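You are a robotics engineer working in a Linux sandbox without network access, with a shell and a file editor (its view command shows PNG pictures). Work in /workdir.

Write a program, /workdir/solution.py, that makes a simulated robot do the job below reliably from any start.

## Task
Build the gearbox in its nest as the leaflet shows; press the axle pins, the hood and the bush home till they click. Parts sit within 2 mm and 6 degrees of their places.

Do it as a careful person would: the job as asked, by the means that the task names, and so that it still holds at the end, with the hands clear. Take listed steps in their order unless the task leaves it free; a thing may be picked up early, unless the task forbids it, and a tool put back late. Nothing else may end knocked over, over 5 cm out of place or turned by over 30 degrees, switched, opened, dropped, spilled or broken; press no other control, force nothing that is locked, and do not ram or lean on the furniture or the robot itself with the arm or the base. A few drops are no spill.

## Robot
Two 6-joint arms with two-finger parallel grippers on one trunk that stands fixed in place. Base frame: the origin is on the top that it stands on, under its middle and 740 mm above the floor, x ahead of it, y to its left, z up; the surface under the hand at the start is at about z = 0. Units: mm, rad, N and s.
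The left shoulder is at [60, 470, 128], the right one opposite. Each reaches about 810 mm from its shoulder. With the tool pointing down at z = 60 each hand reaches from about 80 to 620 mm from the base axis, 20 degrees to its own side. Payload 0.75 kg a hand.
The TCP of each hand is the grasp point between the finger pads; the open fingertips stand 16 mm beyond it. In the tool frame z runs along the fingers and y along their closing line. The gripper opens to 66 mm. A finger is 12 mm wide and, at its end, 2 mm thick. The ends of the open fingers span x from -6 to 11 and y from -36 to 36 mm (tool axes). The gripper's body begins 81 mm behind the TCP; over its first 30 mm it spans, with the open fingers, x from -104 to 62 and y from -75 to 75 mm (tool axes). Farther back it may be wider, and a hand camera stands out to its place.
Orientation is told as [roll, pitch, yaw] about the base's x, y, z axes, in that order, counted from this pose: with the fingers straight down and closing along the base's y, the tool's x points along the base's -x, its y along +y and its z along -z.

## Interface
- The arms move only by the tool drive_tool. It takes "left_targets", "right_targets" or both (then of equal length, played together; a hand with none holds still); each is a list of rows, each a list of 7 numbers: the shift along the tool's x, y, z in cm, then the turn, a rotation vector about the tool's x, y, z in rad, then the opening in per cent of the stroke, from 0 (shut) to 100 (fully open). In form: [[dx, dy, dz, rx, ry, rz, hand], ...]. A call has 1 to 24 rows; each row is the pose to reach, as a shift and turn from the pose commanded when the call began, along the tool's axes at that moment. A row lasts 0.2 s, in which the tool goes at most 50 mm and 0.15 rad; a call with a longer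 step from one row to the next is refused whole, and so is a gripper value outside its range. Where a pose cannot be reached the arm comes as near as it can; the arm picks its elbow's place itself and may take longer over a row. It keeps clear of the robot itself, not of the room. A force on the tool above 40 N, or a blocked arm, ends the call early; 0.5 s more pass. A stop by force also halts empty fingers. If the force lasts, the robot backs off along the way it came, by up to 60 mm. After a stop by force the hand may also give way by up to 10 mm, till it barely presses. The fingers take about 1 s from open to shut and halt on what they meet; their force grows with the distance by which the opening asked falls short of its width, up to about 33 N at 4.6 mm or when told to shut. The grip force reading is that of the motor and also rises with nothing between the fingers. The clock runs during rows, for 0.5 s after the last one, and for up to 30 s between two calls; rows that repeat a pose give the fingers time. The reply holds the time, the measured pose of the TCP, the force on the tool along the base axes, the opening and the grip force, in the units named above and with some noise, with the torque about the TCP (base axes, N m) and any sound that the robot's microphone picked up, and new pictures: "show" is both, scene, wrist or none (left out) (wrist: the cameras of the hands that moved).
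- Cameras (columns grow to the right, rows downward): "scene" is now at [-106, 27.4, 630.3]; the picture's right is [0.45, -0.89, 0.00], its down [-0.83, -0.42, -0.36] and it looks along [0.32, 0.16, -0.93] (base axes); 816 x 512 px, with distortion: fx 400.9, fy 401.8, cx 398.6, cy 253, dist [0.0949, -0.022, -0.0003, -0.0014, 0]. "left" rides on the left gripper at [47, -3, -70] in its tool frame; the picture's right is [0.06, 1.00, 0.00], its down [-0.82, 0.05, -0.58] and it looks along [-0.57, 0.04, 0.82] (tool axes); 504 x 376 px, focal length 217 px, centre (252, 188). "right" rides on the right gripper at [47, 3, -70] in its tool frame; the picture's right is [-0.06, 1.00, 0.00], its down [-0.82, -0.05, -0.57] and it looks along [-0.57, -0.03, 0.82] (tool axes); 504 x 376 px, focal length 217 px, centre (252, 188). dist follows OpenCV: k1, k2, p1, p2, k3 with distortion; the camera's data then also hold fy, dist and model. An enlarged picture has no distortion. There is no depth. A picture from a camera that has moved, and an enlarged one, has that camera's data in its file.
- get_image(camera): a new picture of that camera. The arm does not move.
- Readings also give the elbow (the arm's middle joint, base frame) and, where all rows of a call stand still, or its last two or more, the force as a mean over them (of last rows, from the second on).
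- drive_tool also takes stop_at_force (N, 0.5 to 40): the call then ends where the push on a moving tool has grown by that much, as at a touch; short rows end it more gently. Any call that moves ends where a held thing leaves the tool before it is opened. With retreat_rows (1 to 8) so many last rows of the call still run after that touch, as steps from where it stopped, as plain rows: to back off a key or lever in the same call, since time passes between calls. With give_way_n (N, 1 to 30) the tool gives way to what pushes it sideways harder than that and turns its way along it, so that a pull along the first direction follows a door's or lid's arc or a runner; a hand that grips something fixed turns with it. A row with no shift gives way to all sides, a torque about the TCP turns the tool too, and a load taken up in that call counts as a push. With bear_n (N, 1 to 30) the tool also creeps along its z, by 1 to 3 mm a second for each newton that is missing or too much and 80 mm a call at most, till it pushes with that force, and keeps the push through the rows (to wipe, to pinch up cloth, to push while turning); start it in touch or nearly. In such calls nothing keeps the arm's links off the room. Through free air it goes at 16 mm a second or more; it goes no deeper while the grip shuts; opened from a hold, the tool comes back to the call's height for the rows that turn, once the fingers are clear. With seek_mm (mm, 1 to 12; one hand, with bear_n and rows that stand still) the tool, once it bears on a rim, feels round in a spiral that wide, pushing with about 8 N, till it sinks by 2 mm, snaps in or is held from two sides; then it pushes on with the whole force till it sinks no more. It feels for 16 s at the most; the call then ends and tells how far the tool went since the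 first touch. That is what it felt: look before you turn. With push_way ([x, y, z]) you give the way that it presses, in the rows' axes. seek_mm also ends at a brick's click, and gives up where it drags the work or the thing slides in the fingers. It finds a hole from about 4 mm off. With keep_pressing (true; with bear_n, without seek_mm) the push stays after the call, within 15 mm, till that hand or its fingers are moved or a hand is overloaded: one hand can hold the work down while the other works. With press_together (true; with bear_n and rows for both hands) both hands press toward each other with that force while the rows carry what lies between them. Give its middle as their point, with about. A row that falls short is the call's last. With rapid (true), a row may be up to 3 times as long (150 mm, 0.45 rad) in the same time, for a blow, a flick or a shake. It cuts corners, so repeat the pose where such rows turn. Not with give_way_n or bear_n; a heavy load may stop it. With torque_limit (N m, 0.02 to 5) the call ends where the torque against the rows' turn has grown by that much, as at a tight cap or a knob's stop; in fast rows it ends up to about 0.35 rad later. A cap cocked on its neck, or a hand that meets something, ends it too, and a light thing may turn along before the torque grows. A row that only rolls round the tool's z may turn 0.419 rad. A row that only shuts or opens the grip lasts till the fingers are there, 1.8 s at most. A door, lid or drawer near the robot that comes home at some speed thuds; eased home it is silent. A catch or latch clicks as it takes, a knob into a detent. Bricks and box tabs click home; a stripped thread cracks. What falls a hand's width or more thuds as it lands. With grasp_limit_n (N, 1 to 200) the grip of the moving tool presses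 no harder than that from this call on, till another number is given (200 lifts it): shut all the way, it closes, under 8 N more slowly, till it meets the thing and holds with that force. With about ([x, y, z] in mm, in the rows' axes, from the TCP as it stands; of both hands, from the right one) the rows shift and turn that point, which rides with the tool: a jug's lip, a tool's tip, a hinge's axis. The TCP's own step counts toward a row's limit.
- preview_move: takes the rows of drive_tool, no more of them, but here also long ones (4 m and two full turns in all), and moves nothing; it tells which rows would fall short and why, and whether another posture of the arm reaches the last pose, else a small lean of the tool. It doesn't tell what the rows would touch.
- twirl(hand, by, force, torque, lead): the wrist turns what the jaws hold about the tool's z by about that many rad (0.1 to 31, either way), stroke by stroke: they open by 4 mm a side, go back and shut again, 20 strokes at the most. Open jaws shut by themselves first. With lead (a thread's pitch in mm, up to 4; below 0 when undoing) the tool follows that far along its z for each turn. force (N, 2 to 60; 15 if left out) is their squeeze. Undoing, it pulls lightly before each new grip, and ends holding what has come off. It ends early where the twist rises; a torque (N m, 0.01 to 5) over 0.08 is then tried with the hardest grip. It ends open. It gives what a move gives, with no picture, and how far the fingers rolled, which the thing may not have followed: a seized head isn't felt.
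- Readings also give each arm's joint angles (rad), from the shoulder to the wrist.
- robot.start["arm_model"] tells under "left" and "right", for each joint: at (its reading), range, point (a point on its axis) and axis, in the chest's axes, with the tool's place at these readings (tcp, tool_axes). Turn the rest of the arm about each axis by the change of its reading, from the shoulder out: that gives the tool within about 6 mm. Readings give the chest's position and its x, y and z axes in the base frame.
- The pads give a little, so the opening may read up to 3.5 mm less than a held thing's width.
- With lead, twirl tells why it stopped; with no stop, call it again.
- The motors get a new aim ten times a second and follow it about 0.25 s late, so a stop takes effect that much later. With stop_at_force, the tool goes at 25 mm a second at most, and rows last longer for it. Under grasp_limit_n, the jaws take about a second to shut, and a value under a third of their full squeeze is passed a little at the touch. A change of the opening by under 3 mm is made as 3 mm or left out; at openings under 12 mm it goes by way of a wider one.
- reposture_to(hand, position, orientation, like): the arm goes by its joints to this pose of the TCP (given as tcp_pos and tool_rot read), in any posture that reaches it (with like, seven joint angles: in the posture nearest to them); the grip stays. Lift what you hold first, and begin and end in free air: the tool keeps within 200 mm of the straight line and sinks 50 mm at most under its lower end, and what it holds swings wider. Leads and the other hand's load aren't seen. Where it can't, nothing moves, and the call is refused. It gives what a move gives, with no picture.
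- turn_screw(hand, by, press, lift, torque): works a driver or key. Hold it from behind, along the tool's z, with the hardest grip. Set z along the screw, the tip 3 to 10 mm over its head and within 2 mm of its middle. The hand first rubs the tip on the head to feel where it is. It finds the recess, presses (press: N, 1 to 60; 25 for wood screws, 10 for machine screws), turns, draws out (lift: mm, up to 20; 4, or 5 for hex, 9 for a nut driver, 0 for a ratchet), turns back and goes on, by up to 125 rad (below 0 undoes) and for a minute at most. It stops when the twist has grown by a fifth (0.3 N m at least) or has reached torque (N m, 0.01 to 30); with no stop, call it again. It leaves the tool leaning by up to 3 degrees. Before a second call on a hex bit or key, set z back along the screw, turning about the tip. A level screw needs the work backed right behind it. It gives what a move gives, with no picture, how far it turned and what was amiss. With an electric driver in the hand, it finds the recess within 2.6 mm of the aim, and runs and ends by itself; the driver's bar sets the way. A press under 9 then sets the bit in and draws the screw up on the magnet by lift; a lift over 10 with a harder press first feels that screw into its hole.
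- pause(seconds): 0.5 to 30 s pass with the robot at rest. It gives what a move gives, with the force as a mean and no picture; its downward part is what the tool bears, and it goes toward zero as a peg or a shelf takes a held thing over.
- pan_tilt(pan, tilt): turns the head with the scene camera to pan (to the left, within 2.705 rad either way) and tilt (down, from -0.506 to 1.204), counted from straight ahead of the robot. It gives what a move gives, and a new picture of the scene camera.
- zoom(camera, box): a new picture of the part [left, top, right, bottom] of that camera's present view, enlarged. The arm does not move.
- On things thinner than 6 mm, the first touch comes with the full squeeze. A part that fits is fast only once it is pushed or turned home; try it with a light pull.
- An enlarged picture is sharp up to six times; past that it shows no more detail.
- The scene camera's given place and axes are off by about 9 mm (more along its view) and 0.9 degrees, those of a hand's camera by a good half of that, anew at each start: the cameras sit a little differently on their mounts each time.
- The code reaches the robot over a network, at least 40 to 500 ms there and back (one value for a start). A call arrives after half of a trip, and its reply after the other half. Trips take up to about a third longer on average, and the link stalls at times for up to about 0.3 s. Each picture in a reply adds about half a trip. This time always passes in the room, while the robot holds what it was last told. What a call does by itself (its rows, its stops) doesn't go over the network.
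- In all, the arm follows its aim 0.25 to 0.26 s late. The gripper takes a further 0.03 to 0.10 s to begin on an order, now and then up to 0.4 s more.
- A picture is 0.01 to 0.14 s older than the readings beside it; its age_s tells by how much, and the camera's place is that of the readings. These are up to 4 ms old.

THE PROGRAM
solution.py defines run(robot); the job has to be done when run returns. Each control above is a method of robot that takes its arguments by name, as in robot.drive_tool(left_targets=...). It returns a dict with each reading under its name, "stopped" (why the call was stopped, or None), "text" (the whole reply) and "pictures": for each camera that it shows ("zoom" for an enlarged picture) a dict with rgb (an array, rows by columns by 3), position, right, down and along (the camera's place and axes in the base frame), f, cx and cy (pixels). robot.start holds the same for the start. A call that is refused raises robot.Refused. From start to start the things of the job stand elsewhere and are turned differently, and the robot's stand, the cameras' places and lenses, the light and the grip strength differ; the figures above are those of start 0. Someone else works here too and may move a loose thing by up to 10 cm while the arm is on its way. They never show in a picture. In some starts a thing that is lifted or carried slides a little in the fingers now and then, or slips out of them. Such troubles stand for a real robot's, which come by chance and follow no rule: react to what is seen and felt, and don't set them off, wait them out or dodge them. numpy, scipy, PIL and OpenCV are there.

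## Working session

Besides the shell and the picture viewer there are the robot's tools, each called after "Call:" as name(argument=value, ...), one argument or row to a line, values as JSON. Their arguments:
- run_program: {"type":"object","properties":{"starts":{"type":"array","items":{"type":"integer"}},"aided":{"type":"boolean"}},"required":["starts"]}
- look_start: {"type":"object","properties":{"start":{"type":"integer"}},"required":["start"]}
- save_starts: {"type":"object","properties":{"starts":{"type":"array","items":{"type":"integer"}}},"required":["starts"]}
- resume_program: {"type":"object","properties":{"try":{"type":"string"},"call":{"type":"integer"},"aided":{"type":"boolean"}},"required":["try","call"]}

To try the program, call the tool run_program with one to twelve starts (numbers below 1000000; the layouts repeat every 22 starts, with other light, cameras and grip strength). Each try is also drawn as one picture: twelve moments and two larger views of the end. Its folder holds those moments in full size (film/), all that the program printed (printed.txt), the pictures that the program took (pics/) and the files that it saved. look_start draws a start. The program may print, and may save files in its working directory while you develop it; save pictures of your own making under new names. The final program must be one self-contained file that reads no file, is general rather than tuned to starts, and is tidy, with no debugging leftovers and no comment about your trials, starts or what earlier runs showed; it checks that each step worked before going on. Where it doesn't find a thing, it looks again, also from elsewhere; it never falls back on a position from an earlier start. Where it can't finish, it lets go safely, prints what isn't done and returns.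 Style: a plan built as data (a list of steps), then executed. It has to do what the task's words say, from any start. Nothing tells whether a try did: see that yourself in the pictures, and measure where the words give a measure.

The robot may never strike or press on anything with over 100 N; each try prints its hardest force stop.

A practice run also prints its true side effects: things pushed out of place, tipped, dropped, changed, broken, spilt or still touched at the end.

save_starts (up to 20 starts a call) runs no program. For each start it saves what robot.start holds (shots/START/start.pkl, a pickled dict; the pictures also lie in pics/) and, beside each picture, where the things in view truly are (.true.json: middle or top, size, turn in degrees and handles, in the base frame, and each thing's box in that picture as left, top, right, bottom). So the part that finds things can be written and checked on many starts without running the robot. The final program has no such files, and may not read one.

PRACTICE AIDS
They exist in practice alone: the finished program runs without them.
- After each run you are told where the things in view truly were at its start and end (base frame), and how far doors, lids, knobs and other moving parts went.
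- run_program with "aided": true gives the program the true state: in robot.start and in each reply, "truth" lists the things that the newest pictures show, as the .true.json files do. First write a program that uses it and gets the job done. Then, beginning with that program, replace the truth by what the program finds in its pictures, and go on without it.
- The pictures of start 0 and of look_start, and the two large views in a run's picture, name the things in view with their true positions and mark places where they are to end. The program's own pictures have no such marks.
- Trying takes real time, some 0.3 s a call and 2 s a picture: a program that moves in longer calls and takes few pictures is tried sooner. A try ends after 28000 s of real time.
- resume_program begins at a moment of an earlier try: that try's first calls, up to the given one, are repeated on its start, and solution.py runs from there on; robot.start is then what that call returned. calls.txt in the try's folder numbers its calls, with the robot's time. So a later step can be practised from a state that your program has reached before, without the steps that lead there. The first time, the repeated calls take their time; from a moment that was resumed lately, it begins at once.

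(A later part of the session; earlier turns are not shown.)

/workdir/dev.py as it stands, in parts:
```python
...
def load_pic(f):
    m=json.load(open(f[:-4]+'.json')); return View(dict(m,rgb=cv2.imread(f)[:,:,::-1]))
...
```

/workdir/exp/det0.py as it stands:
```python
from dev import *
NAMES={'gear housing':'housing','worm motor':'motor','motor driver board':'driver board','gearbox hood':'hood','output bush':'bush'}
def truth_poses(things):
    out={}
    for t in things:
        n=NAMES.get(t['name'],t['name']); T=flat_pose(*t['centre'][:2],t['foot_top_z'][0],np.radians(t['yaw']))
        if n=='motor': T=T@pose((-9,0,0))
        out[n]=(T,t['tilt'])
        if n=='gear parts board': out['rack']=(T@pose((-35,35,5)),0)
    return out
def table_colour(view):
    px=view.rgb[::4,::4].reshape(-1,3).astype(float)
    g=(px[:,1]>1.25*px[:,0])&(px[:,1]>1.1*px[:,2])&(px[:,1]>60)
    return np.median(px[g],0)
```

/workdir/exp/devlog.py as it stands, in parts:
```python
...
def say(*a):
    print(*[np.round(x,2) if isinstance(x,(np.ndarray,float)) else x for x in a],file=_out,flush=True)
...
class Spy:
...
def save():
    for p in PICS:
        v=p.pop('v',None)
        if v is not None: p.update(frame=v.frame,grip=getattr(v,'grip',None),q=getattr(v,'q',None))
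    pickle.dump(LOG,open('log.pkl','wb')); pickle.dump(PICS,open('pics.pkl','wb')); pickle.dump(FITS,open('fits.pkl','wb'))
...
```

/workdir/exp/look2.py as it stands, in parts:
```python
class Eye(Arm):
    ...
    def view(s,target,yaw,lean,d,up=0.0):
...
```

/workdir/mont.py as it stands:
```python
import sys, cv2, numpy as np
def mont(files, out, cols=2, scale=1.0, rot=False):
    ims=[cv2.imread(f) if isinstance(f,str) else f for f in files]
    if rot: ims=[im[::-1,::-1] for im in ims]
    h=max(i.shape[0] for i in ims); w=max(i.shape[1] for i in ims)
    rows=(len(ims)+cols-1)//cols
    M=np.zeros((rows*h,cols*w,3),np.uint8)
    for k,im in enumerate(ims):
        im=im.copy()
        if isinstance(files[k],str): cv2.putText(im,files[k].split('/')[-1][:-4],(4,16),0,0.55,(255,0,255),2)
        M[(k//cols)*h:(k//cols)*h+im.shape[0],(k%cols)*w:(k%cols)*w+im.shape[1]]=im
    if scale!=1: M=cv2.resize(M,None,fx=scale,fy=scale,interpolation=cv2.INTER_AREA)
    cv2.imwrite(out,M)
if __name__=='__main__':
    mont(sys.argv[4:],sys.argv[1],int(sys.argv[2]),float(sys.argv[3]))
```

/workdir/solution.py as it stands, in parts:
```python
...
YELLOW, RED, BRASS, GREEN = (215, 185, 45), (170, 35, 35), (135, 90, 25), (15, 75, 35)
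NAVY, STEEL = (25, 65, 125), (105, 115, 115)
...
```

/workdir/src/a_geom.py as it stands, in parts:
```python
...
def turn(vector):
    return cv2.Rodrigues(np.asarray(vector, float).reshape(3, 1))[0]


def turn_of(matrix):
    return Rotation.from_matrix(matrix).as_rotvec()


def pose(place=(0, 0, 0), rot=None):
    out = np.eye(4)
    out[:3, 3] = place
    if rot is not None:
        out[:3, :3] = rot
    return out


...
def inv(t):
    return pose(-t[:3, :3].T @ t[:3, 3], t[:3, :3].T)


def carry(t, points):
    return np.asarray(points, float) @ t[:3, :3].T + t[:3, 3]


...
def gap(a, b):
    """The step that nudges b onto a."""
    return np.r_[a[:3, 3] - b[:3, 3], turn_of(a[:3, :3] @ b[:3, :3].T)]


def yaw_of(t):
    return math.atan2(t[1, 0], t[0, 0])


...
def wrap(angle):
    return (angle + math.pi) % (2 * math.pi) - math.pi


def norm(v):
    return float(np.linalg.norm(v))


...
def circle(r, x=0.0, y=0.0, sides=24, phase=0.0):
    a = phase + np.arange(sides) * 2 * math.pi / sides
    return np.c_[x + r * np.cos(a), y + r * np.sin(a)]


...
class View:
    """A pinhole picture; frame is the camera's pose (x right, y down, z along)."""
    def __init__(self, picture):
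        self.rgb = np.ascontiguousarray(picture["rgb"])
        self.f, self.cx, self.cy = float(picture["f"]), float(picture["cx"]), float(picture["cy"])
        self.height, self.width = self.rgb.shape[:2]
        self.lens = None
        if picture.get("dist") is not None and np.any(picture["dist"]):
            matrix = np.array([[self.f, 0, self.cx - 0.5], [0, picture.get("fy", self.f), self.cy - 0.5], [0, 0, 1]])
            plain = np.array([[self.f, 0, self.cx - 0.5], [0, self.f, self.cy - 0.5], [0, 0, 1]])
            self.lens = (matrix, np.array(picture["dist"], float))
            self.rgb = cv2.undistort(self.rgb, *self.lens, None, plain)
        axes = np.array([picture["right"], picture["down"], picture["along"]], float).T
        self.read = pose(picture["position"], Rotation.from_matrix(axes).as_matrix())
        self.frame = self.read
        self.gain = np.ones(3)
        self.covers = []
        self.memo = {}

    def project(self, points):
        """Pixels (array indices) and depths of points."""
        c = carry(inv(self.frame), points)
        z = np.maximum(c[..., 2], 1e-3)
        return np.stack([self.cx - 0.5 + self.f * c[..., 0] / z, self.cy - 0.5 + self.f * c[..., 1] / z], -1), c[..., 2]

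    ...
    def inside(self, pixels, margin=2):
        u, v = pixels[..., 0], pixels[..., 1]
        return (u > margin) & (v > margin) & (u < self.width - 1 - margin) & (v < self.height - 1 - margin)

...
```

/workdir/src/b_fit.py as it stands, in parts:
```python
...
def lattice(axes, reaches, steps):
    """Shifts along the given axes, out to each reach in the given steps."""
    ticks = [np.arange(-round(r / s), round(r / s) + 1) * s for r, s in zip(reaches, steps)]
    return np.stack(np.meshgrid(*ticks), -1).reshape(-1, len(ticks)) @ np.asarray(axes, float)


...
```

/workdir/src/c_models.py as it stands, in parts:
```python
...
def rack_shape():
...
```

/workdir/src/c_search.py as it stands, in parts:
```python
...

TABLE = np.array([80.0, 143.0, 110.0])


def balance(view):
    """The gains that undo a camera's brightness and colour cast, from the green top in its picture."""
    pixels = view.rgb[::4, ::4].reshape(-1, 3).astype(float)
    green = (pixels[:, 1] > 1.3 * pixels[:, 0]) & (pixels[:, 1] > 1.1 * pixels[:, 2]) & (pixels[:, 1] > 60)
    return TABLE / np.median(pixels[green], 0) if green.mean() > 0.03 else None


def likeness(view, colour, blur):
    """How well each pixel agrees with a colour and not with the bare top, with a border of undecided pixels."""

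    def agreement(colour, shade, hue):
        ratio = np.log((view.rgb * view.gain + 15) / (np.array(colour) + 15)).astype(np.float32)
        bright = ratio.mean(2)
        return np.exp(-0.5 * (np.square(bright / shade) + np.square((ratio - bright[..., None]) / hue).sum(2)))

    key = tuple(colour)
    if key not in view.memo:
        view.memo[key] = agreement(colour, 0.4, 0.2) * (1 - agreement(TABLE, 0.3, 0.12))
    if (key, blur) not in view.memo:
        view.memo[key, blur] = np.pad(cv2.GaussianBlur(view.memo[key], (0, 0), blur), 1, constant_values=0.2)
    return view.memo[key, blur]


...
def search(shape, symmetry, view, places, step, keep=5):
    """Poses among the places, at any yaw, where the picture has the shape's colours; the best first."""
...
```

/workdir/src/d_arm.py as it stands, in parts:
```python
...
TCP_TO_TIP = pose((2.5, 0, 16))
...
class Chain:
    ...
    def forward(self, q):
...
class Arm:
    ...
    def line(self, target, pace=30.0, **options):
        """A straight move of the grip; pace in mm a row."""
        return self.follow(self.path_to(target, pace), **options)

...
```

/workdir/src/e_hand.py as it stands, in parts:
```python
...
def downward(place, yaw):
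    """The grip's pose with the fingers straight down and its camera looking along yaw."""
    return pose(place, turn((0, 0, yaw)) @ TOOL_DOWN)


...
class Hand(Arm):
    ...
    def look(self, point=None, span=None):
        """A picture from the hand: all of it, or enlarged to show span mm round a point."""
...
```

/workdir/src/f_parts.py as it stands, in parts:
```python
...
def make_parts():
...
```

View /workdir/v/a.png

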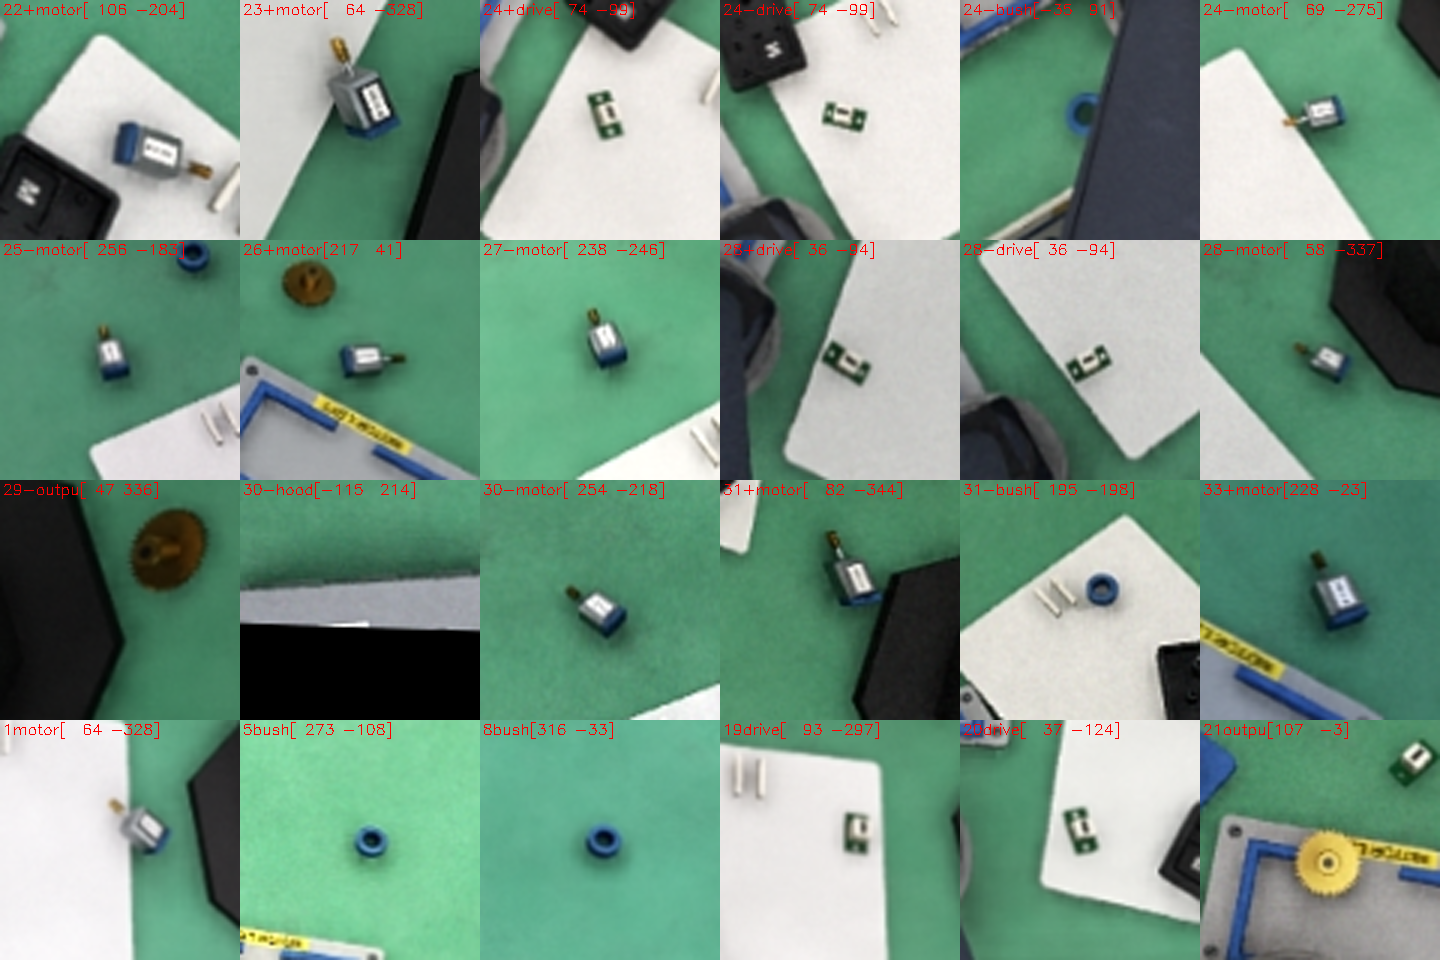

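```bash
cd /workdir && python3 - <<'E'
s=open('src/a_geom.py').read()
a=s.index('        self.lens = None'); b=s.index('        axes = np.array([picture["right"]')
s=s[:a]+s[b:]
open('src/a_geom.py','w').write(s)
s=open('src/c_search.py').read()
s=s.replace("agreement(colour, 0.4, 0.2)","agreement(colour, SHEEN.get(key, 0.4), 0.2)")
s=s.replace("TABLE = np.array([80.0, 143.0, 110.0])\n","TABLE = np.array([80.0, 143.0, 110.0])\nSHEEN = {BRASS: 1.0, STEEL: 0.55}\n")
open('src/c_search.py','w').write(s)
E
cat > src/e_head.py <<'E'


# ---------------------------------------------------------------- the head

AREA = np.array([(-280.0, -450.0), (430.0, 450.0)])
HEAD_TILT, DETAIL = 1.204, 1.6


def lens(view):
    """The matrix from directions in the base frame to a view's pixels."""
    return np.array([[view.f, 0, view.cx - 0.5], [0, view.f, view.cy - 0.5], [0, 0, 1]]) @ view.frame[:3, :3].T


def overview(robot, pan, places):
    """A picture of the top from straight above the head, put together from enlarged pictures of the places."""
    whole = View(robot.pan_tilt(pan=pan, tilt=HEAD_TILT)["pictures"]["scene"])
    eye, gain = whole.frame[:3, 3], balance(whole)
    rows, columns = ((AREA[1] - AREA[0]) * DETAIL).astype(int)
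    cy, cx = (AREA[1] - eye[:2]) * DETAIL
    canvas = np.tile((TABLE / gain).astype(np.uint8), (rows, columns, 1))
    top = View(dict(rgb=canvas, f=eye[2] * DETAIL, cx=cx, cy=cy, position=eye, right=(0, -1, 0), down=(-1, 0, 0), along=(0, 0, -1)))
    top.gain = gain
    size, pixels = np.array([whole.width, whole.height]), whole.project(places)[0]
    for corner in lattice(np.eye(2), (1, 1), (1, 1)) * 0.32 + 0.32:
        low, high = corner * size, (corner + 0.36) * size
        if ((pixels > low) & (pixels < high)).all(1).any():
            tile = View(robot.zoom(camera="scene", box=[int(v) for v in np.r_[low, high]])["pictures"]["zoom"])
            warp = lens(top) @ np.linalg.inv(lens(tile))
            cv2.warpPerspective(tile.rgb, warp, (int(columns), int(rows)), top.rgb, borderMode=cv2.BORDER_TRANSPARENT)
    return top
E
cat > exp/e11.py <<'E'
note=say
def run(robot):
  robot=Spy(robot)
  try:
    seen={t['name']:t for t in robot.start['truth']}
    R,L=Hand(robot,'right'),Hand(robot,'left')
    L.line(downward((300,300,200),-0.6)); R.line(downward((300,-300,200),0.6))
    places=lattice(np.eye(3)[:2],(330,420),(30,30))+[80,0,0]
    for pan in(0.55,-0.55):
        v=overview(robot,pan,places); v.q=('top',pan,v.gain); cv2.imwrite(f'p{v.n:03d}.png',v.rgb[:,:,::-1])
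        for t in robot.robot.get_image(camera='scene')['truth']: seen[t['name']]=t
    json.dump(seen,open('truth.json','w'))
    pickle.dump(robot.start,open('start.pkl','wb'))
  finally: save()
E
./build exp/devlog.py exp/e11.py
```

```text
(no output)
```

Call:
run_program(
  starts=[44,45,46,47,48,49,50,51,52,53,54],
  aided=true,
)

```text
start 44: the program ran to its end; ended at 12 s after 22 calls; force stops 0; side effects: none; picture: runs/021_start44/film.png
truly, at the start (base frame, mm): gear housing middle [14.0, -171.0, 20.0], turned 179.0 degrees; white gear middle [120.0, 200.0, 18.0], turned 90.0 degrees; yellow gear middle [120.0, 260.0, 18.0], turned 90.0 degrees; red gear middle [120.0, 140.0, 18.0], turned 90.0 degrees; output gear middle [188.0, 216.0, 10.0], turned -162.0 degrees; worm motor middle [108.0, -213.0, 13.0], turned -78.0 degrees; motor driver board middle [194.0, -18.0, 7.0], turned 44.0 degrees; gearbox hood middle [-114.0, 224.0, 10.0], turned 16.0 degrees; output bush middle [217.0, -83.0, 6.0], turned -90.0 degrees; gear parts board middle [75.0, 200.0, 9.0], turned 90.0 degrees; housing parts board middle [42.0, -239.0, 6.0], turned 79.0 degrees
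truly, at the end (base frame, mm): gear housing middle [14.0, -171.0, 20.0], turned 179.0 degrees; white gear middle [120.0, 200.0, 18.0], turned 90.0 degrees; yellow gear middle [120.0, 260.0, 18.0], turned 90.0 degrees; red gear middle [120.0, 140.0, 18.0], turned 90.0 degrees; output gear middle [188.0, 216.0, 10.0], turned -162.0 degrees; worm motor middle [108.0, -213.0, 13.0], turned -78.0 degrees; motor driver board middle [194.0, -18.0, 7.0], turned 44.0 degrees; gearbox hood middle [-114.0, 224.0, 10.0], turned 16.0 degrees; output bush middle [217.0, -83.0, 6.0], turned -90.0 degrees; gear parts board middle [75.0, 200.0, 9.0], turned 90.0 degrees; housing parts board middle [42.0, -239.0, 6.0], turned 79.0 degrees

start 45: the program ran to its end; ended at 12 s after 21 calls; force stops 0; side effects: none; picture: runs/021_start45/film.png
truly, at the start (base frame, mm): gear housing middle [157.0, -162.0, 20.0], turned 168.0 degrees; white gear middle [170.0, 205.0, 18.0], turned 87.0 degrees; yellow gear middle [173.0, 265.0, 18.0], turned 87.0 degrees; red gear middle [167.0, 145.0, 18.0], turned 87.0 degrees; output gear middle [117.0, 90.0, 24.0], turned 135.0 degrees; worm motor middle [70.0, -322.0, 13.0], turned 50.0 degrees; motor driver board middle [96.0, -29.0, 21.0], turned 171.0 degrees; gearbox hood middle [-32.0, 285.0, 10.0], turned -114.0 degrees; output bush middle [230.0, -243.0, 6.0], turned 64.0 degrees; gear parts board middle [125.0, 208.0, 9.0], turned 87.0 degrees; housing parts board middle [65.0, -225.0, 6.0], turned 83.0 degrees
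truly, at the end (base frame, mm): gear housing middle [157.0, -162.0, 20.0], turned 168.0 degrees; white gear middle [170.0, 205.0, 18.0], turned 87.0 degrees; yellow gear middle [173.0, 265.0, 18.0], turned 87.0 degrees; red gear middle [167.0, 145.0, 18.0], turned 87.0 degrees; output gear middle [117.0, 90.0, 24.0], turned 135.0 degrees; worm motor middle [70.0, -322.0, 13.0], turned 50.0 degrees; motor driver board middle [96.0, -29.0, 21.0], turned 171.0 degrees; gearbox hood middle [-32.0, 285.0, 10.0], turned -114.0 degrees; output bush middle [230.0, -243.0, 6.0], turned 64.0 degrees; gear parts board middle [125.0, 208.0, 9.0], turned 87.0 degrees; housing parts board middle [65.0, -225.0, 6.0], turned 83.0 degrees

start 46: the program ran to its end; ended at 19 s after 22 calls; force stops 0; side effects: none; picture: runs/021_start46/film.png
truly, at the start (base frame, mm): gear housing middle [189.0, -81.0, 18.0], turned -11.0 degrees; white gear middle [227.0, 273.0, 18.0], turned 116.0 degrees; yellow gear middle [201.0, 327.0, 18.0], turned 116.0 degrees; red gear middle [252.0, 219.0, 18.0], turned 116.0 degrees; output gear middle [-167.0, 278.0, 10.0], turned -92.0 degrees; worm motor middle [72.0, -267.0, 9.0], turned 73.0 degrees; motor driver board middle [74.0, -99.0, 12.0], turned 44.0 degrees; gearbox hood middle [-47.0, 317.0, 10.0], turned 67.0 degrees; output bush middle [-35.0, 91.0, 6.0], turned 97.0 degrees; gear parts board middle [186.0, 254.0, 9.0], turned 116.0 degrees; housing parts board middle [58.0, -158.0, 6.0], turned 88.0 degrees
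truly, at the end (base frame, mm): gear housing middle [189.0, -81.0, 18.0], turned -11.0 degrees; white gear middle [227.0, 273.0, 18.0], turned 116.0 degrees; yellow gear middle [201.0, 327.0, 18.0], turned 116.0 degrees; red gear middle [252.0, 219.0, 18.0], turned 116.0 degrees; worm motor middle [72.0, -267.0, 9.0], turned 73.0 degrees; motor driver board middle [74.0, -99.0, 12.0], turned 44.0 degrees; gearbox hood middle [-47.0, 317.0, 10.0], turned 67.0 degrees; output bush middle [-35.0, 91.0, 6.0], turned 97.0 degrees; gear parts board middle [186.0, 254.0, 9.0], turned 116.0 degrees; housing parts board middle [58.0, -158.0, 6.0], turned 88.0 degrees

start 47: the program ran to its end; ended at 18 s after 23 calls; force stops 0; side effects: none; picture: runs/021_start47/film.png
truly, at the start (base frame, mm): gear housing middle [64.0, -153.0, 20.0], turned -16.0 degrees; white gear middle [179.0, 237.0, 18.0], turned 89.0 degrees; yellow gear middle [180.0, 297.0, 18.0], turned 89.0 degrees; red gear middle [179.0, 177.0, 18.0], turned 89.0 degrees; output gear middle [235.0, 41.0, 10.0], turned -130.0 degrees; worm motor middle [265.0, -186.0, 8.0], turned -15.0 degrees; motor driver board middle [179.0, -360.0, 7.0], turned 15.0 degrees; gearbox hood middle [-48.0, 186.0, 10.0], turned 37.0 degrees; output bush middle [306.0, -284.0, 6.0], turned -47.0 degrees; housing parts board middle [100.0, -220.0, 6.0], turned 85.0 degrees; gear parts board middle [134.0, 237.0, 9.0], turned 89.0 degrees
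truly, at the end (base frame, mm): gear housing middle [64.0, -153.0, 20.0], turned -16.0 degrees; white gear middle [179.0, 237.0, 18.0], turned 89.0 degrees; yellow gear middle [180.0, 297.0, 18.0], turned 89.0 degrees; red gear middle [179.0, 177.0, 18.0], turned 89.0 degrees; output gear middle [235.0, 41.0, 10.0], turned -130.0 degrees; worm motor middle [265.0, -186.0, 8.0], turned -15.0 degrees; motor driver board middle [179.0, -360.0, 7.0], turned 15.0 degrees; axle pin middle [99.0, 167.0, 17.0], turned 89.0 degrees; axle pin middle [99.0, 202.0, 17.0], turned 89.0 degrees; axle pin middle [99.0, 237.0, 17.0], turned 89.0 degrees; gearbox hood middle [-48.0, 186.0, 10.0], turned 37.0 degrees; output bush middle [306.0, -284.0, 6.0], turned -47.0 degrees; gear parts board middle [134.0, 237.0, 9.0], turned 89.0 degrees; housing parts board middle [100.0, -220.0, 6.0], turned 85.0 degrees

start 48: the program ran to its end; ended at 14 s after 21 calls; force stops 0; side effects: none; picture: runs/021_start48/film.png
truly, at the start (base frame, mm): gear housing middle [31.0, -176.0, 20.0], turned 164.0 degrees; white gear middle [167.0, 213.0, 18.0], turned 82.0 degrees; yellow gear middle [175.0, 272.0, 18.0], turned 82.0 degrees; red gear middle [158.0, 154.0, 18.0], turned 82.0 degrees; output gear middle [256.0, 102.0, 10.0], turned -34.0 degrees; worm motor middle [223.0, 34.0, 8.0], turned -54.0 degrees; motor driver board middle [309.0, -34.0, 7.0], turned -85.0 degrees; gearbox hood middle [-116.0, 233.0, 10.0], turned 89.0 degrees; output bush middle [278.0, -271.0, 6.0], turned -48.0 degrees; housing parts board middle [122.0, -181.0, 6.0], turned 93.0 degrees; gear parts board middle [122.0, 219.0, 9.0], turned 82.0 degrees
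truly, at the end (base frame, mm): gear housing middle [31.0, -176.0, 20.0], turned 164.0 degrees; white gear middle [167.0, 213.0, 18.0], turned 82.0 degrees; yellow gear middle [175.0, 272.0, 18.0], turned 82.0 degrees; red gear middle [158.0, 154.0, 18.0], turned 82.0 degrees; output gear middle [256.0, 102.0, 10.0], turned -34.0 degrees; worm motor middle [223.0, 34.0, 8.0], turned -54.0 degrees; motor driver board middle [309.0, -34.0, 7.0], turned -85.0 degrees; gearbox hood middle [-116.0, 233.0, 10.0], turned 89.0 degrees; output bush middle [278.0, -271.0, 6.0], turned -48.0 degrees; gear parts board middle [122.0, 219.0, 9.0], turned 82.0 degrees; housing parts board middle [122.0, -181.0, 6.0], turned 93.0 degrees

start 49: the program ran to its end; ended at 12 s after 21 calls; force stops 0; side effects: none; picture: runs/021_start49/film.png
truly, at the start (base frame, mm): gear housing middle [31.0, -227.0, 20.0], turned -130.0 degrees; white gear middle [291.0, 184.0, 18.0], turned 90.0 degrees; yellow gear middle [291.0, 244.0, 18.0], turned 90.0 degrees; red gear middle [292.0, 124.0, 18.0], turned 90.0 degrees; output gear middle [141.0, 14.0, 20.0], turned -152.0 degrees; worm motor middle [247.0, -248.0, 8.0], turned -10.0 degrees; motor driver board middle [28.0, -329.0, 12.0], turned -69.0 degrees; axle pin middle [211.0, 183.0, 17.0], turned 90.0 degrees; gearbox hood middle [15.0, 219.0, 10.0], turned 126.0 degrees; output bush middle [273.0, -108.0, 6.0], turned -35.0 degrees; gear parts board middle [246.0, 183.0, 9.0], turned 90.0 degrees; housing parts board middle [68.0, -268.0, 6.0], turned 89.0 degrees
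truly, at the end (base frame, mm): gear housing middle [31.0, -227.0, 20.0], turned -130.0 degrees; white gear middle [291.0, 184.0, 18.0], turned 90.0 degrees; yellow gear middle [291.0, 244.0, 18.0], turned 90.0 degrees; red gear middle [292.0, 124.0, 18.0], turned 90.0 degrees; output gear middle [141.0, 14.0, 20.0], turned -152.0 degrees; worm motor middle [247.0, -248.0, 8.0], turned -10.0 degrees; motor driver board middle [28.0, -329.0, 12.0], turned -69.0 degrees; axle pin middle [211.0, 183.0, 17.0], turned 90.0 degrees; gearbox hood middle [15.0, 219.0, 10.0], turned 126.0 degrees; output bush middle [273.0, -108.0, 6.0], turned -35.0 degrees; gear parts board middle [246.0, 183.0, 9.0], turned 90.0 degrees; housing parts board middle [68.0, -268.0, 6.0], turned 89.0 degrees

start 50: the program ran to its end; ended at 11 s after 22 calls; force stops 0; side effects: none; picture: runs/021_start50/film.png
truly, at the start (base frame, mm): gear housing middle [314.0, -185.0, 15.0], turned -80.0 degrees; white gear middle [257.0, 170.0, 18.0], turned 101.0 degrees; yellow gear middle [245.0, 229.0, 18.0], turned 101.0 degrees; red gear middle [269.0, 111.0, 18.0], turned 101.0 degrees; output gear middle [256.0, 283.0, 10.0], turned 130.0 degrees; worm motor middle [67.0, -333.0, 8.0], turned 27.0 degrees; motor driver board middle [36.0, -94.0, 12.0], turned -92.0 degrees; gearbox hood middle [-86.0, 280.0, 10.0], turned -101.0 degrees; output bush middle [272.0, -58.0, 6.0], turned -73.0 degrees; gear parts board middle [213.0, 161.0, 9.0], turned 101.0 degrees; housing parts board middle [66.0, -168.0, 6.0], turned 96.0 degrees
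truly, at the end (base frame, mm): gear housing middle [314.0, -185.0, 15.0], turned -80.0 degrees; white gear middle [257.0, 170.0, 18.0], turned 101.0 degrees; yellow gear middle [245.0, 229.0, 18.0], turned 101.0 degrees; red gear middle [269.0, 111.0, 18.0], turned 101.0 degrees; output gear middle [256.0, 283.0, 10.0], turned 130.0 degrees; worm motor middle [67.0, -333.0, 8.0], turned 27.0 degrees; motor driver board middle [36.0, -94.0, 12.0], turned -92.0 degrees; gearbox hood middle [-86.0, 280.0, 10.0], turned -101.0 degrees; output bush middle [272.0, -58.0, 6.0], turned -73.0 degrees; gear parts board middle [213.0, 161.0, 9.0], turned 101.0 degrees; housing parts board middle [66.0, -168.0, 6.0], turned 96.0 degrees

start 51: the program ran to its end; ended at 11 s after 23 calls; force stops 0; side effects: none; picture: runs/021_start51/film.png
truly, at the start (base frame, mm): gear housing middle [307.0, -276.0, 15.0], turned -63.0 degrees; white gear middle [169.0, 196.0, 18.0], turned 116.0 degrees; yellow gear middle [143.0, 250.0, 18.0], turned 116.0 degrees; red gear middle [195.0, 142.0, 18.0], turned 116.0 degrees; output gear middle [47.0, 336.0, 10.0], turned -152.0 degrees; worm motor middle [-13.0, -103.0, 8.0], turned -81.0 degrees; motor driver board middle [201.0, -123.0, 7.0], turned -171.0 degrees; gearbox hood middle [-158.0, 235.0, 10.0], turned 179.0 degrees; output bush middle [183.0, -80.0, 6.0], turned -128.0 degrees; gear parts board middle [128.0, 177.0, 9.0], turned 116.0 degrees; housing parts board middle [65.0, -265.0, 6.0], turned 90.0 degrees
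truly, at the end (base frame, mm): gear housing middle [307.0, -276.0, 15.0], turned -63.0 degrees; white gear middle [169.0, 196.0, 18.0], turned 116.0 degrees; yellow gear middle [143.0, 250.0, 18.0], turned 116.0 degrees; red gear middle [195.0, 142.0, 18.0], turned 116.0 degrees; output gear middle [47.0, 336.0, 10.0], turned -152.0 degrees; worm motor middle [-13.0, -103.0, 8.0], turned -81.0 degrees; motor driver board middle [201.0, -123.0, 7.0], turned -171.0 degrees; gearbox hood middle [-158.0, 235.0, 10.0], turned 179.0 degrees; output bush middle [183.0, -80.0, 6.0], turned -128.0 degrees; gear parts board middle [128.0, 177.0, 9.0], turned 116.0 degrees; housing parts board middle [65.0, -265.0, 6.0], turned 90.0 degrees

start 52: the program ran to its end; ended at 12 s after 23 calls; force stops 0; side effects: none; picture: runs/021_start52/film.png
truly, at the start (base frame, mm): gear housing middle [150.0, -329.0, 17.0], turned 159.0 degrees; white gear middle [272.0, 236.0, 18.0], turned 69.0 degrees; yellow gear middle [293.0, 292.0, 18.0], turned 69.0 degrees; red gear middle [251.0, 180.0, 18.0], turned 69.0 degrees; output gear middle [2.0, 258.0, 10.0], turned -2.0 degrees; worm motor middle [263.0, -216.0, 8.0], turned 17.0 degrees; motor driver board middle [158.0, 107.0, 16.0], turned -54.0 degrees; gearbox hood middle [-115.0, 214.0, 10.0], turned -119.0 degrees; output bush middle [316.0, -33.0, 6.0], turned -161.0 degrees; gear parts board middle [230.0, 252.0, 9.0], turned 69.0 degrees; housing parts board middle [85.0, -190.0, 6.0], turned 82.0 degrees
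truly, at the end (base frame, mm): gear housing middle [150.0, -329.0, 17.0], turned 159.0 degrees; white gear middle [272.0, 236.0, 18.0], turned 69.0 degrees; yellow gear middle [293.0, 292.0, 18.0], turned 69.0 degrees; red gear middle [251.0, 180.0, 18.0], turned 69.0 degrees; output gear middle [2.0, 258.0, 10.0], turned -2.0 degrees; worm motor middle [263.0, -216.0, 8.0], turned 17.0 degrees; motor driver board middle [158.0, 107.0, 16.0], turned -54.0 degrees; axle pin middle [173.0, 199.0, 17.0], turned 69.0 degrees; axle pin middle [185.0, 231.0, 17.0], turned 69.0 degrees; axle pin middle [197.0, 264.0, 17.0], turned 69.0 degrees; gearbox hood middle [-115.0, 214.0, 10.0], turned -119.0 degrees; output bush middle [316.0, -33.0, 6.0], turned -161.0 degrees; gear parts board middle [230.0, 252.0, 9.0], turned 69.0 degrees; housing parts board middle [85.0, -190.0, 6.0], turned 82.0 degrees

start 53: the program ran to its end; ended at 13 s after 22 calls; force stops 0; side effects: none; picture: runs/021_start53/film.png
truly, at the start (base frame, mm): gear housing middle [59.0, -207.0, 20.0], turned -24.0 degrees; white gear middle [169.0, 222.0, 18.0], turned 88.0 degrees; yellow gear middle [171.0, 282.0, 18.0], turned 88.0 degrees; red gear middle [167.0, 162.0, 18.0], turned 88.0 degrees; output gear middle [-21.0, 129.0, 10.0], turned -83.0 degrees; worm motor middle [89.0, -338.0, 8.0], turned 43.0 degrees; motor driver board middle [174.0, 83.0, 18.0], turned 2.0 degrees; gearbox hood middle [-46.0, 233.0, 10.0], turned 6.0 degrees; output bush middle [195.0, -198.0, 11.0], turned 46.0 degrees; housing parts board middle [142.0, -175.0, 6.0], turned 99.0 degrees; gear parts board middle [124.0, 224.0, 9.0], turned 88.0 degrees
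truly, at the end (base frame, mm): gear housing middle [59.0, -207.0, 20.0], turned -24.0 degrees; white gear middle [169.0, 222.0, 18.0], turned 88.0 degrees; yellow gear middle [171.0, 282.0, 18.0], turned 88.0 degrees; red gear middle [167.0, 162.0, 18.0], turned 88.0 degrees; output gear middle [-21.0, 129.0, 10.0], turned -83.0 degrees; worm motor middle [89.0, -338.0, 8.0], turned 43.0 degrees; motor driver board middle [174.0, 83.0, 18.0], turned 2.0 degrees; gearbox hood middle [-46.0, 233.0, 10.0], turned 6.0 degrees; output bush middle [195.0, -198.0, 11.0], turned 46.0 degrees; gear parts board middle [124.0, 224.0, 9.0], turned 88.0 degrees; housing parts board middle [142.0, -175.0, 6.0], turned 99.0 degrees

start 54: the program ran to its end; ended at 23 s after 23 calls; force stops 0; side effects: none; picture: runs/021_start54/film.png
truly, at the start (base frame, mm): gear housing middle [321.0, -117.0, 15.0], turned -52.0 degrees; white gear middle [192.0, 281.0, 18.0], turned 116.0 degrees; yellow gear middle [166.0, 335.0, 18.0], turned 116.0 degrees; red gear middle [219.0, 228.0, 18.0], turned 116.0 degrees; output gear middle [130.0, 136.0, 13.0], turned -13.0 degrees; worm motor middle [148.0, -231.0, 13.0], turned 125.0 degrees; motor driver board middle [129.0, 50.0, 15.0], turned -57.0 degrees; gearbox hood middle [-109.0, 253.0, 10.0], turned 66.0 degrees; output bush middle [-22.0, -152.0, 6.0], turned -55.0 degrees; gear parts board middle [152.0, 262.0, 9.0], turned 116.0 degrees; housing parts board middle [113.0, -211.0, 6.0], turned 89.0 degrees
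truly, at the end (base frame, mm): gear housing middle [321.0, -117.0, 15.0], turned -52.0 degrees; white gear middle [192.0, 281.0, 18.0], turned 116.0 degrees; yellow gear middle [166.0, 335.0, 18.0], turned 116.0 degrees; red gear middle [219.0, 228.0, 18.0], turned 116.0 degrees; output gear middle [130.0, 136.0, 13.0], turned -13.0 degrees; worm motor middle [148.0, -231.0, 13.0], turned 125.0 degrees; motor driver board middle [129.0, 50.0, 15.0], turned -57.0 degrees; axle pin middle [136.0, 215.0, 17.0], turned 116.0 degrees; axle pin middle [120.0, 246.0, 17.0], turned 116.0 degrees; gearbox hood middle [-109.0, 253.0, 10.0], turned 66.0 degrees; output bush middle [-22.0, -152.0, 6.0], turned -55.0 degrees; gear parts board middle [152.0, 262.0, 9.0], turned 116.0 degrees; housing parts board middle [113.0, -211.0, 6.0], turned 89.0 degrees
```

```bash
cd /workdir && cat > exp/det1.py <<'E'
from det0 import *
parts=make_parts(); SH={n:(p.shape,p.symmetry) for n,p in parts.items() if not n.startswith('pin')}; SH['rack']=(rack_shape(),2)
def cases(starts=range(44,55)):
    for s in starts:
        d=glob.glob(f'runs/*_start{s}')[0]
        P=pickle.load(open(d+'/pics.pkl','rb')); TP=truth_poses(json.load(open(d+'/truth.json')).values())
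        for p in P:
            if p['q'] is not None and isinstance(p['q'],tuple) and p['q'][0]=='top':
                v=View(dict(p['meta'],rgb=cv2.imread(d+'/'+p['file'])[:,:,::-1])); v.gain=p['q'][2]
                yield f"{s}{'+' if p['q'][1]>0 else '-'}",v,TP
if __name__=='__main__':
  res={}; t0=time.time()
  for tag,v,TP in cases():
    for n,(sh,sym) in SH.items():
        if n not in TP: continue
        T=TP[n][0]
        if not v.inside(v.project(carry(T,sh.middle))[0],15): continue
        step=max(2.,sh.radius/12)
        z=13 if n in('white gear','red gear','yellow gear') else 3
        places=lattice(np.eye(3)[:2],(330,420),(step,step))+[80,0,z]
        places=places[((places[:,0]>-55)|(places[:,1]>140))&(places[:,0]<380)]
        f=search(sh,sym,v,places,step,6)
        r=[k for k,x in enumerate(f) if norm(gap(x.pose,T)[:2])<(38 if sh.radius>30 else 30)]
        rank=r[0] if r else 9
        others=[x.score for k,x in enumerate(f) if k not in r]
        res.setdefault(n,[]).append((tag,rank,f[rank].score if r else 0,max(others,default=0),np.degrees(wrap((yaw_of(f[rank].pose)-yaw_of(T))*sym)/sym) if r and sym in(1,2) else 0))
  print(time.time()-t0)
  for n,r in res.items():
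    a=np.array([x[1:] for x in r]); print(n,len(r),'true',np.percentile(a[:,1],[0,10,50]),'false',np.percentile(a[:,2],[50,90,100]),[(x[0],x[1]) for x in r if x[1]],'yaw',[(x[0],round(x[4])) for x in r if abs(x[4])>20])
E
cat > /tmp/t.py <<'E'
from det1 import *
c=list(cases([46])); cv2.imwrite('v/a.png',cv2.resize(np.hstack([v.rgb[:,:,::-1] for _,v,_ in c]),None,fx=.6,fy=.6,interpolation=cv2.INTER_AREA))
E
./r /tmp/t.py; timeout 560 ./r exp/det1.py
```

```text
143.55083012580872
housing 22 true [0.58 0.59 0.72] false [0.59 0.65 0.66] [('50+', 2), ('50-', 2)] yaw [('46+', -178), ('46-', -178), ('48-', 177), ('49+', 177), ('49-', 177), ('50+', -176), ('50-', -176), ('51+', 177), ('51-', 177), ('53+', 176), ('53-', 176), ('54+', 175), ('54-', 175)]
motor 22 true [0.23 0.31 0.56] false [0.33 0.51 0.54] [('44+', 3), ('44-', 3), ('45+', 2), ('45-', 1), ('54+', 3), ('54-', 5)] yaw []
driver board 22 true [0.39 0.41 0.52] false [0.21 0.27 0.31] [] yaw []
output gear 22 true [0.   0.71 0.79] false [0.37 0.39 0.43] [('46-', 9)] yaw []
hood 22 true [0.   0.48 0.62] false [0.48 0.51 0.55] [('51-', 9), ('54-', 9)] yaw []
bush 22 true [0.65 0.71 0.8 ] false [0.52 0.57 0.58] [] yaw []
white gear 22 true [0.   0.67 0.71] false [0.51 0.55 0.7 ] [('52-', 9)] yaw []
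yellow gear 22 true [0.32 0.58 0.66] false [0.24 0.33 0.65] [('52-', 1)] yaw []
red gear 22 true [0.32 0.61 0.65] false [0.   0.33 0.66] [('52-', 1)] yaw []
rack 22 true [0.75 0.78 0.8 ] false [0.64 0.67 0.69] [] yaw []
```

View /workdir/v/a.png

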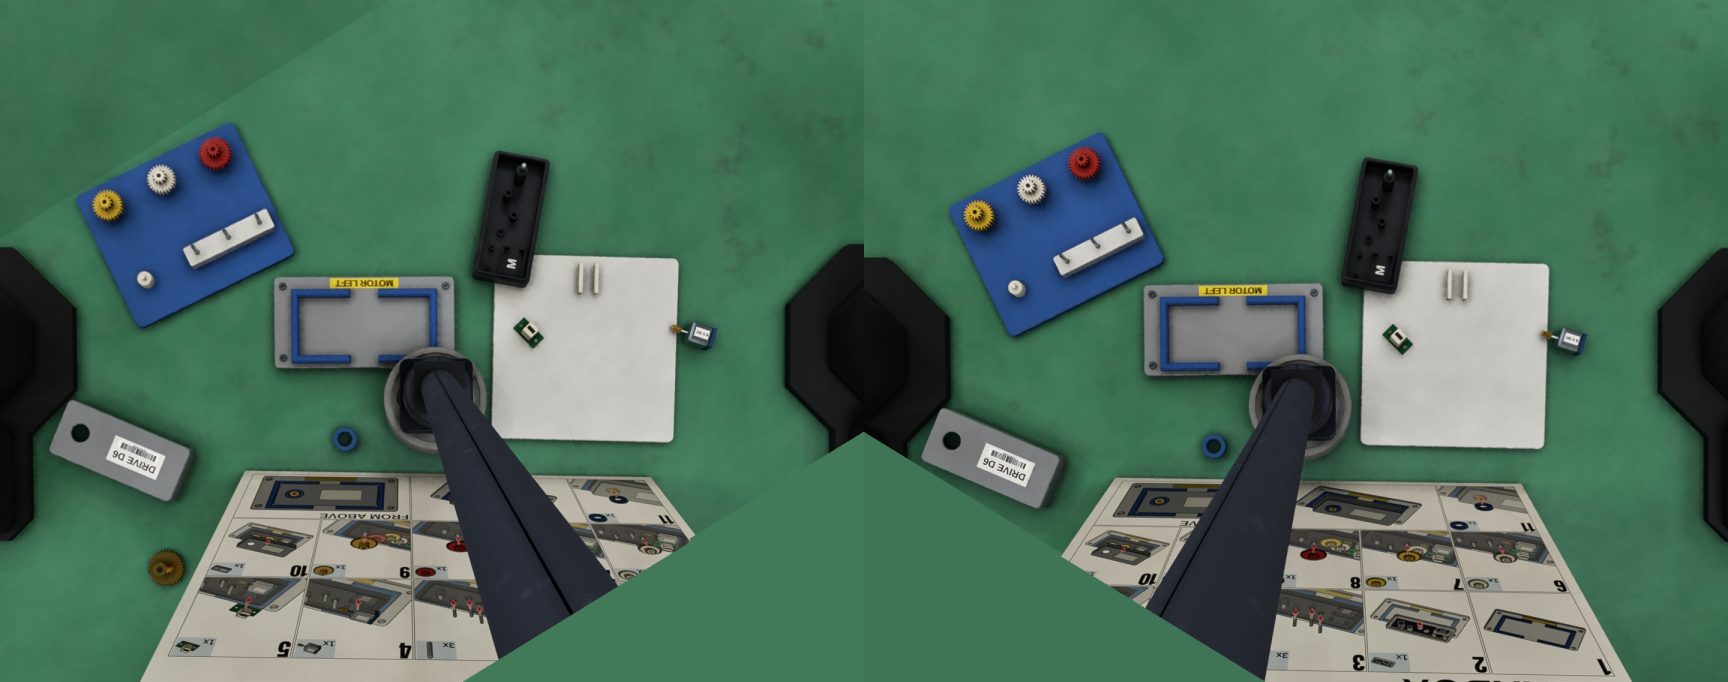

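```bash
cd /workdir && python3 -c "
import cv2,glob
from mont import mont
f=sorted(glob.glob('runs/019_start3/film/*')); print([(x.split('/')[-1],cv2.imread(x).shape) for x in f][-3:]); print(cv2.imread('runs/019_start3/film.png').shape)
im=cv2.imread('runs/019_start3/film.png'); cv2.imwrite('v/a.png',im[im.shape[0]//2:])"
```

```text
[('09_471s.png', (400, 640, 3)), ('10_553s.png', (400, 640, 3)), ('11_644s.png', (400, 640, 3))]
(1000, 1280, 3)
```

View /workdir/v/a.png

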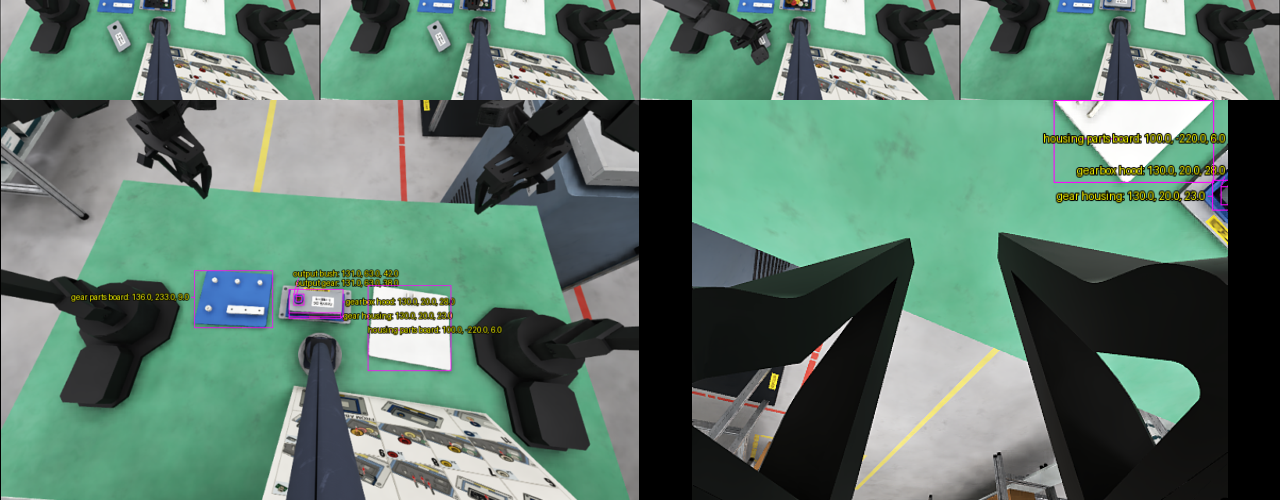

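```bash
cd /workdir && cat > /tmp/t.py <<'E'
from dev import *
ims=[]
for s,c in ((0,'left'),(0,'right'),(2,'left'),(2,'right')):
    v=load_pic(f'shots/{s}/pics/000_{c}.png'); print(v.frame[:3,3]); im=v.rgb[:,:,::-1].copy()
    im=cv2.resize(im,None,fx=1.6,fy=1.6,interpolation=cv2.INTER_CUBIC)
    for z in range(0,300,20):
        u=(v.project(np.array([0,0,z*1.]))[0]*1.6).astype(int); cv2.circle(im,tuple(u.tolist()),2,(0,0,255),-1)
    ims.append(im[::-1,::-1].copy())
mont(ims,'v/a.png',2)
E
./r /tmp/t.py
```

```text
[223.4 226.9 399.9]
[243.2  -9.3 279.8]
[356.6 397.4 349.4]
[ 349.2 -466.5  274.2]
```

View /workdir/v/a.png

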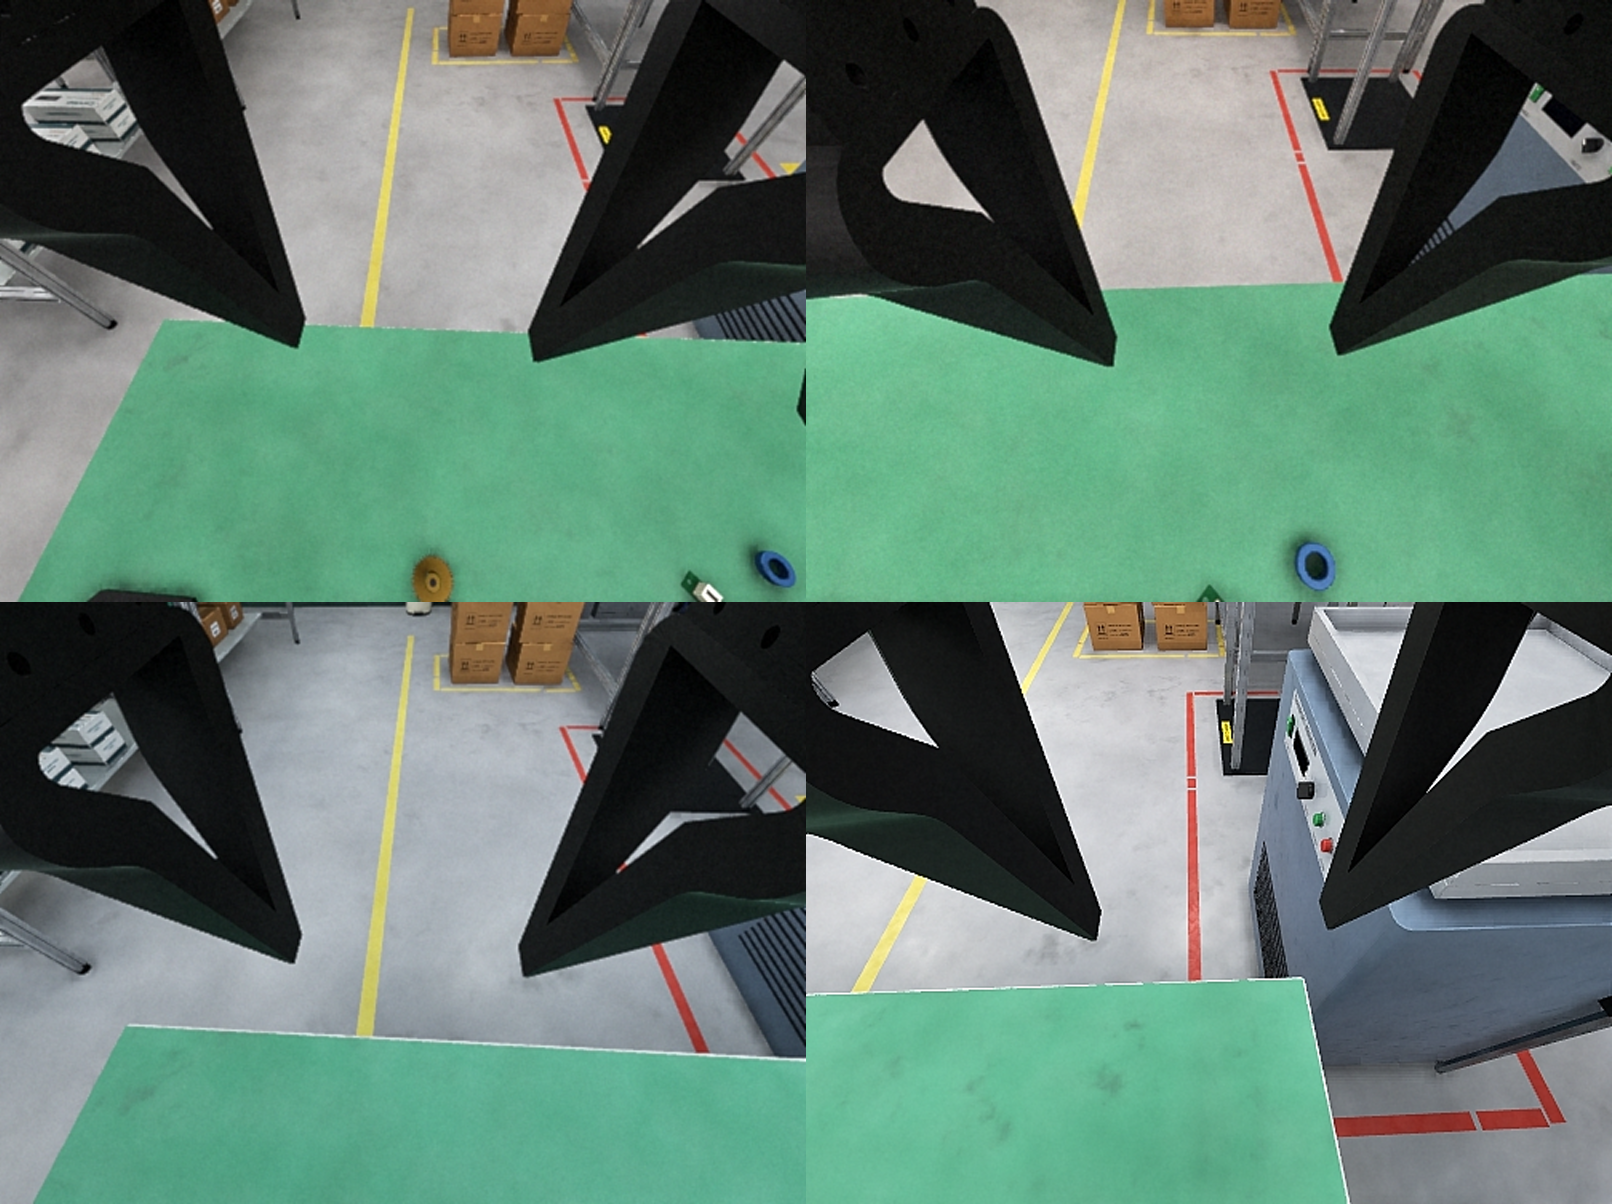

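```bash
cd /workdir && cat > exp/e12.py <<'E'
note=say
def preview(hand,poses):
    back=inv(hand.chain.forward(hand.aim)[0]@inv(TCP_TO_TIP))
    tools=[back@p@inv(TCP_TO_TIP) for p in poses]
    return hand.robot.preview_move(**{hand.side+'_targets':[[float(v) for v in np.r_[t[:3,3]/10,turn_of(t[:3,:3]),hand.jaws]] for t in tools]})['text']
def pitched(T,a): return T@pose(rot=turn((0,a,0)))
def run(robot):
  robot=Spy(robot)
  try:
    R,L=Hand(robot,'right'),Hand(robot,'left')
    L.line(downward((300,300,200),-0.6)); R.line(downward((300,-300,200),0.6))
    R.line(pitched(downward((40,-220,120),1.7),-0.9)); R.look()
    R.line(pitched(downward((200,-160,160),2.2),-0.7)); R.look()
    L.line(downward((250,100,100),-np.pi/2)); R.line(pitched(downward((250,-120,170),1.57),-0.9)); R.look()
    L.line(downward((250,100,100),0)); R.look()
    L.line(pitched(downward((200,120,160),-1.57),-0.7)); R.line(downward((300,-300,200),0.6)); L.line(pitched(downward((120,-0,160),-1.57),-0.7));L.look()
    L.line(downward((300,300,200),-0.6))
    for yaw in(90,45,0,-45,135,180,225):
        say('front',yaw,preview(R,[downward((x,0,10),np.radians(yaw)) for x in range(200,0,-10)]))
    for yaw in(90,45,0,-45,135,180,225):
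        say('side',yaw,preview(R,[downward((-10,y,5),np.radians(yaw)) for y in range(-220,-20,10)]))
    for yaw in(90,45,0,-45,135,180,225):
        say('base',yaw,preview(R,[downward((60,y,5),np.radians(yaw)) for y in range(-220,-420,-10)]))
  finally: save()
E
./build exp/devlog.py exp/e12.py
```

```text
(no output)
```

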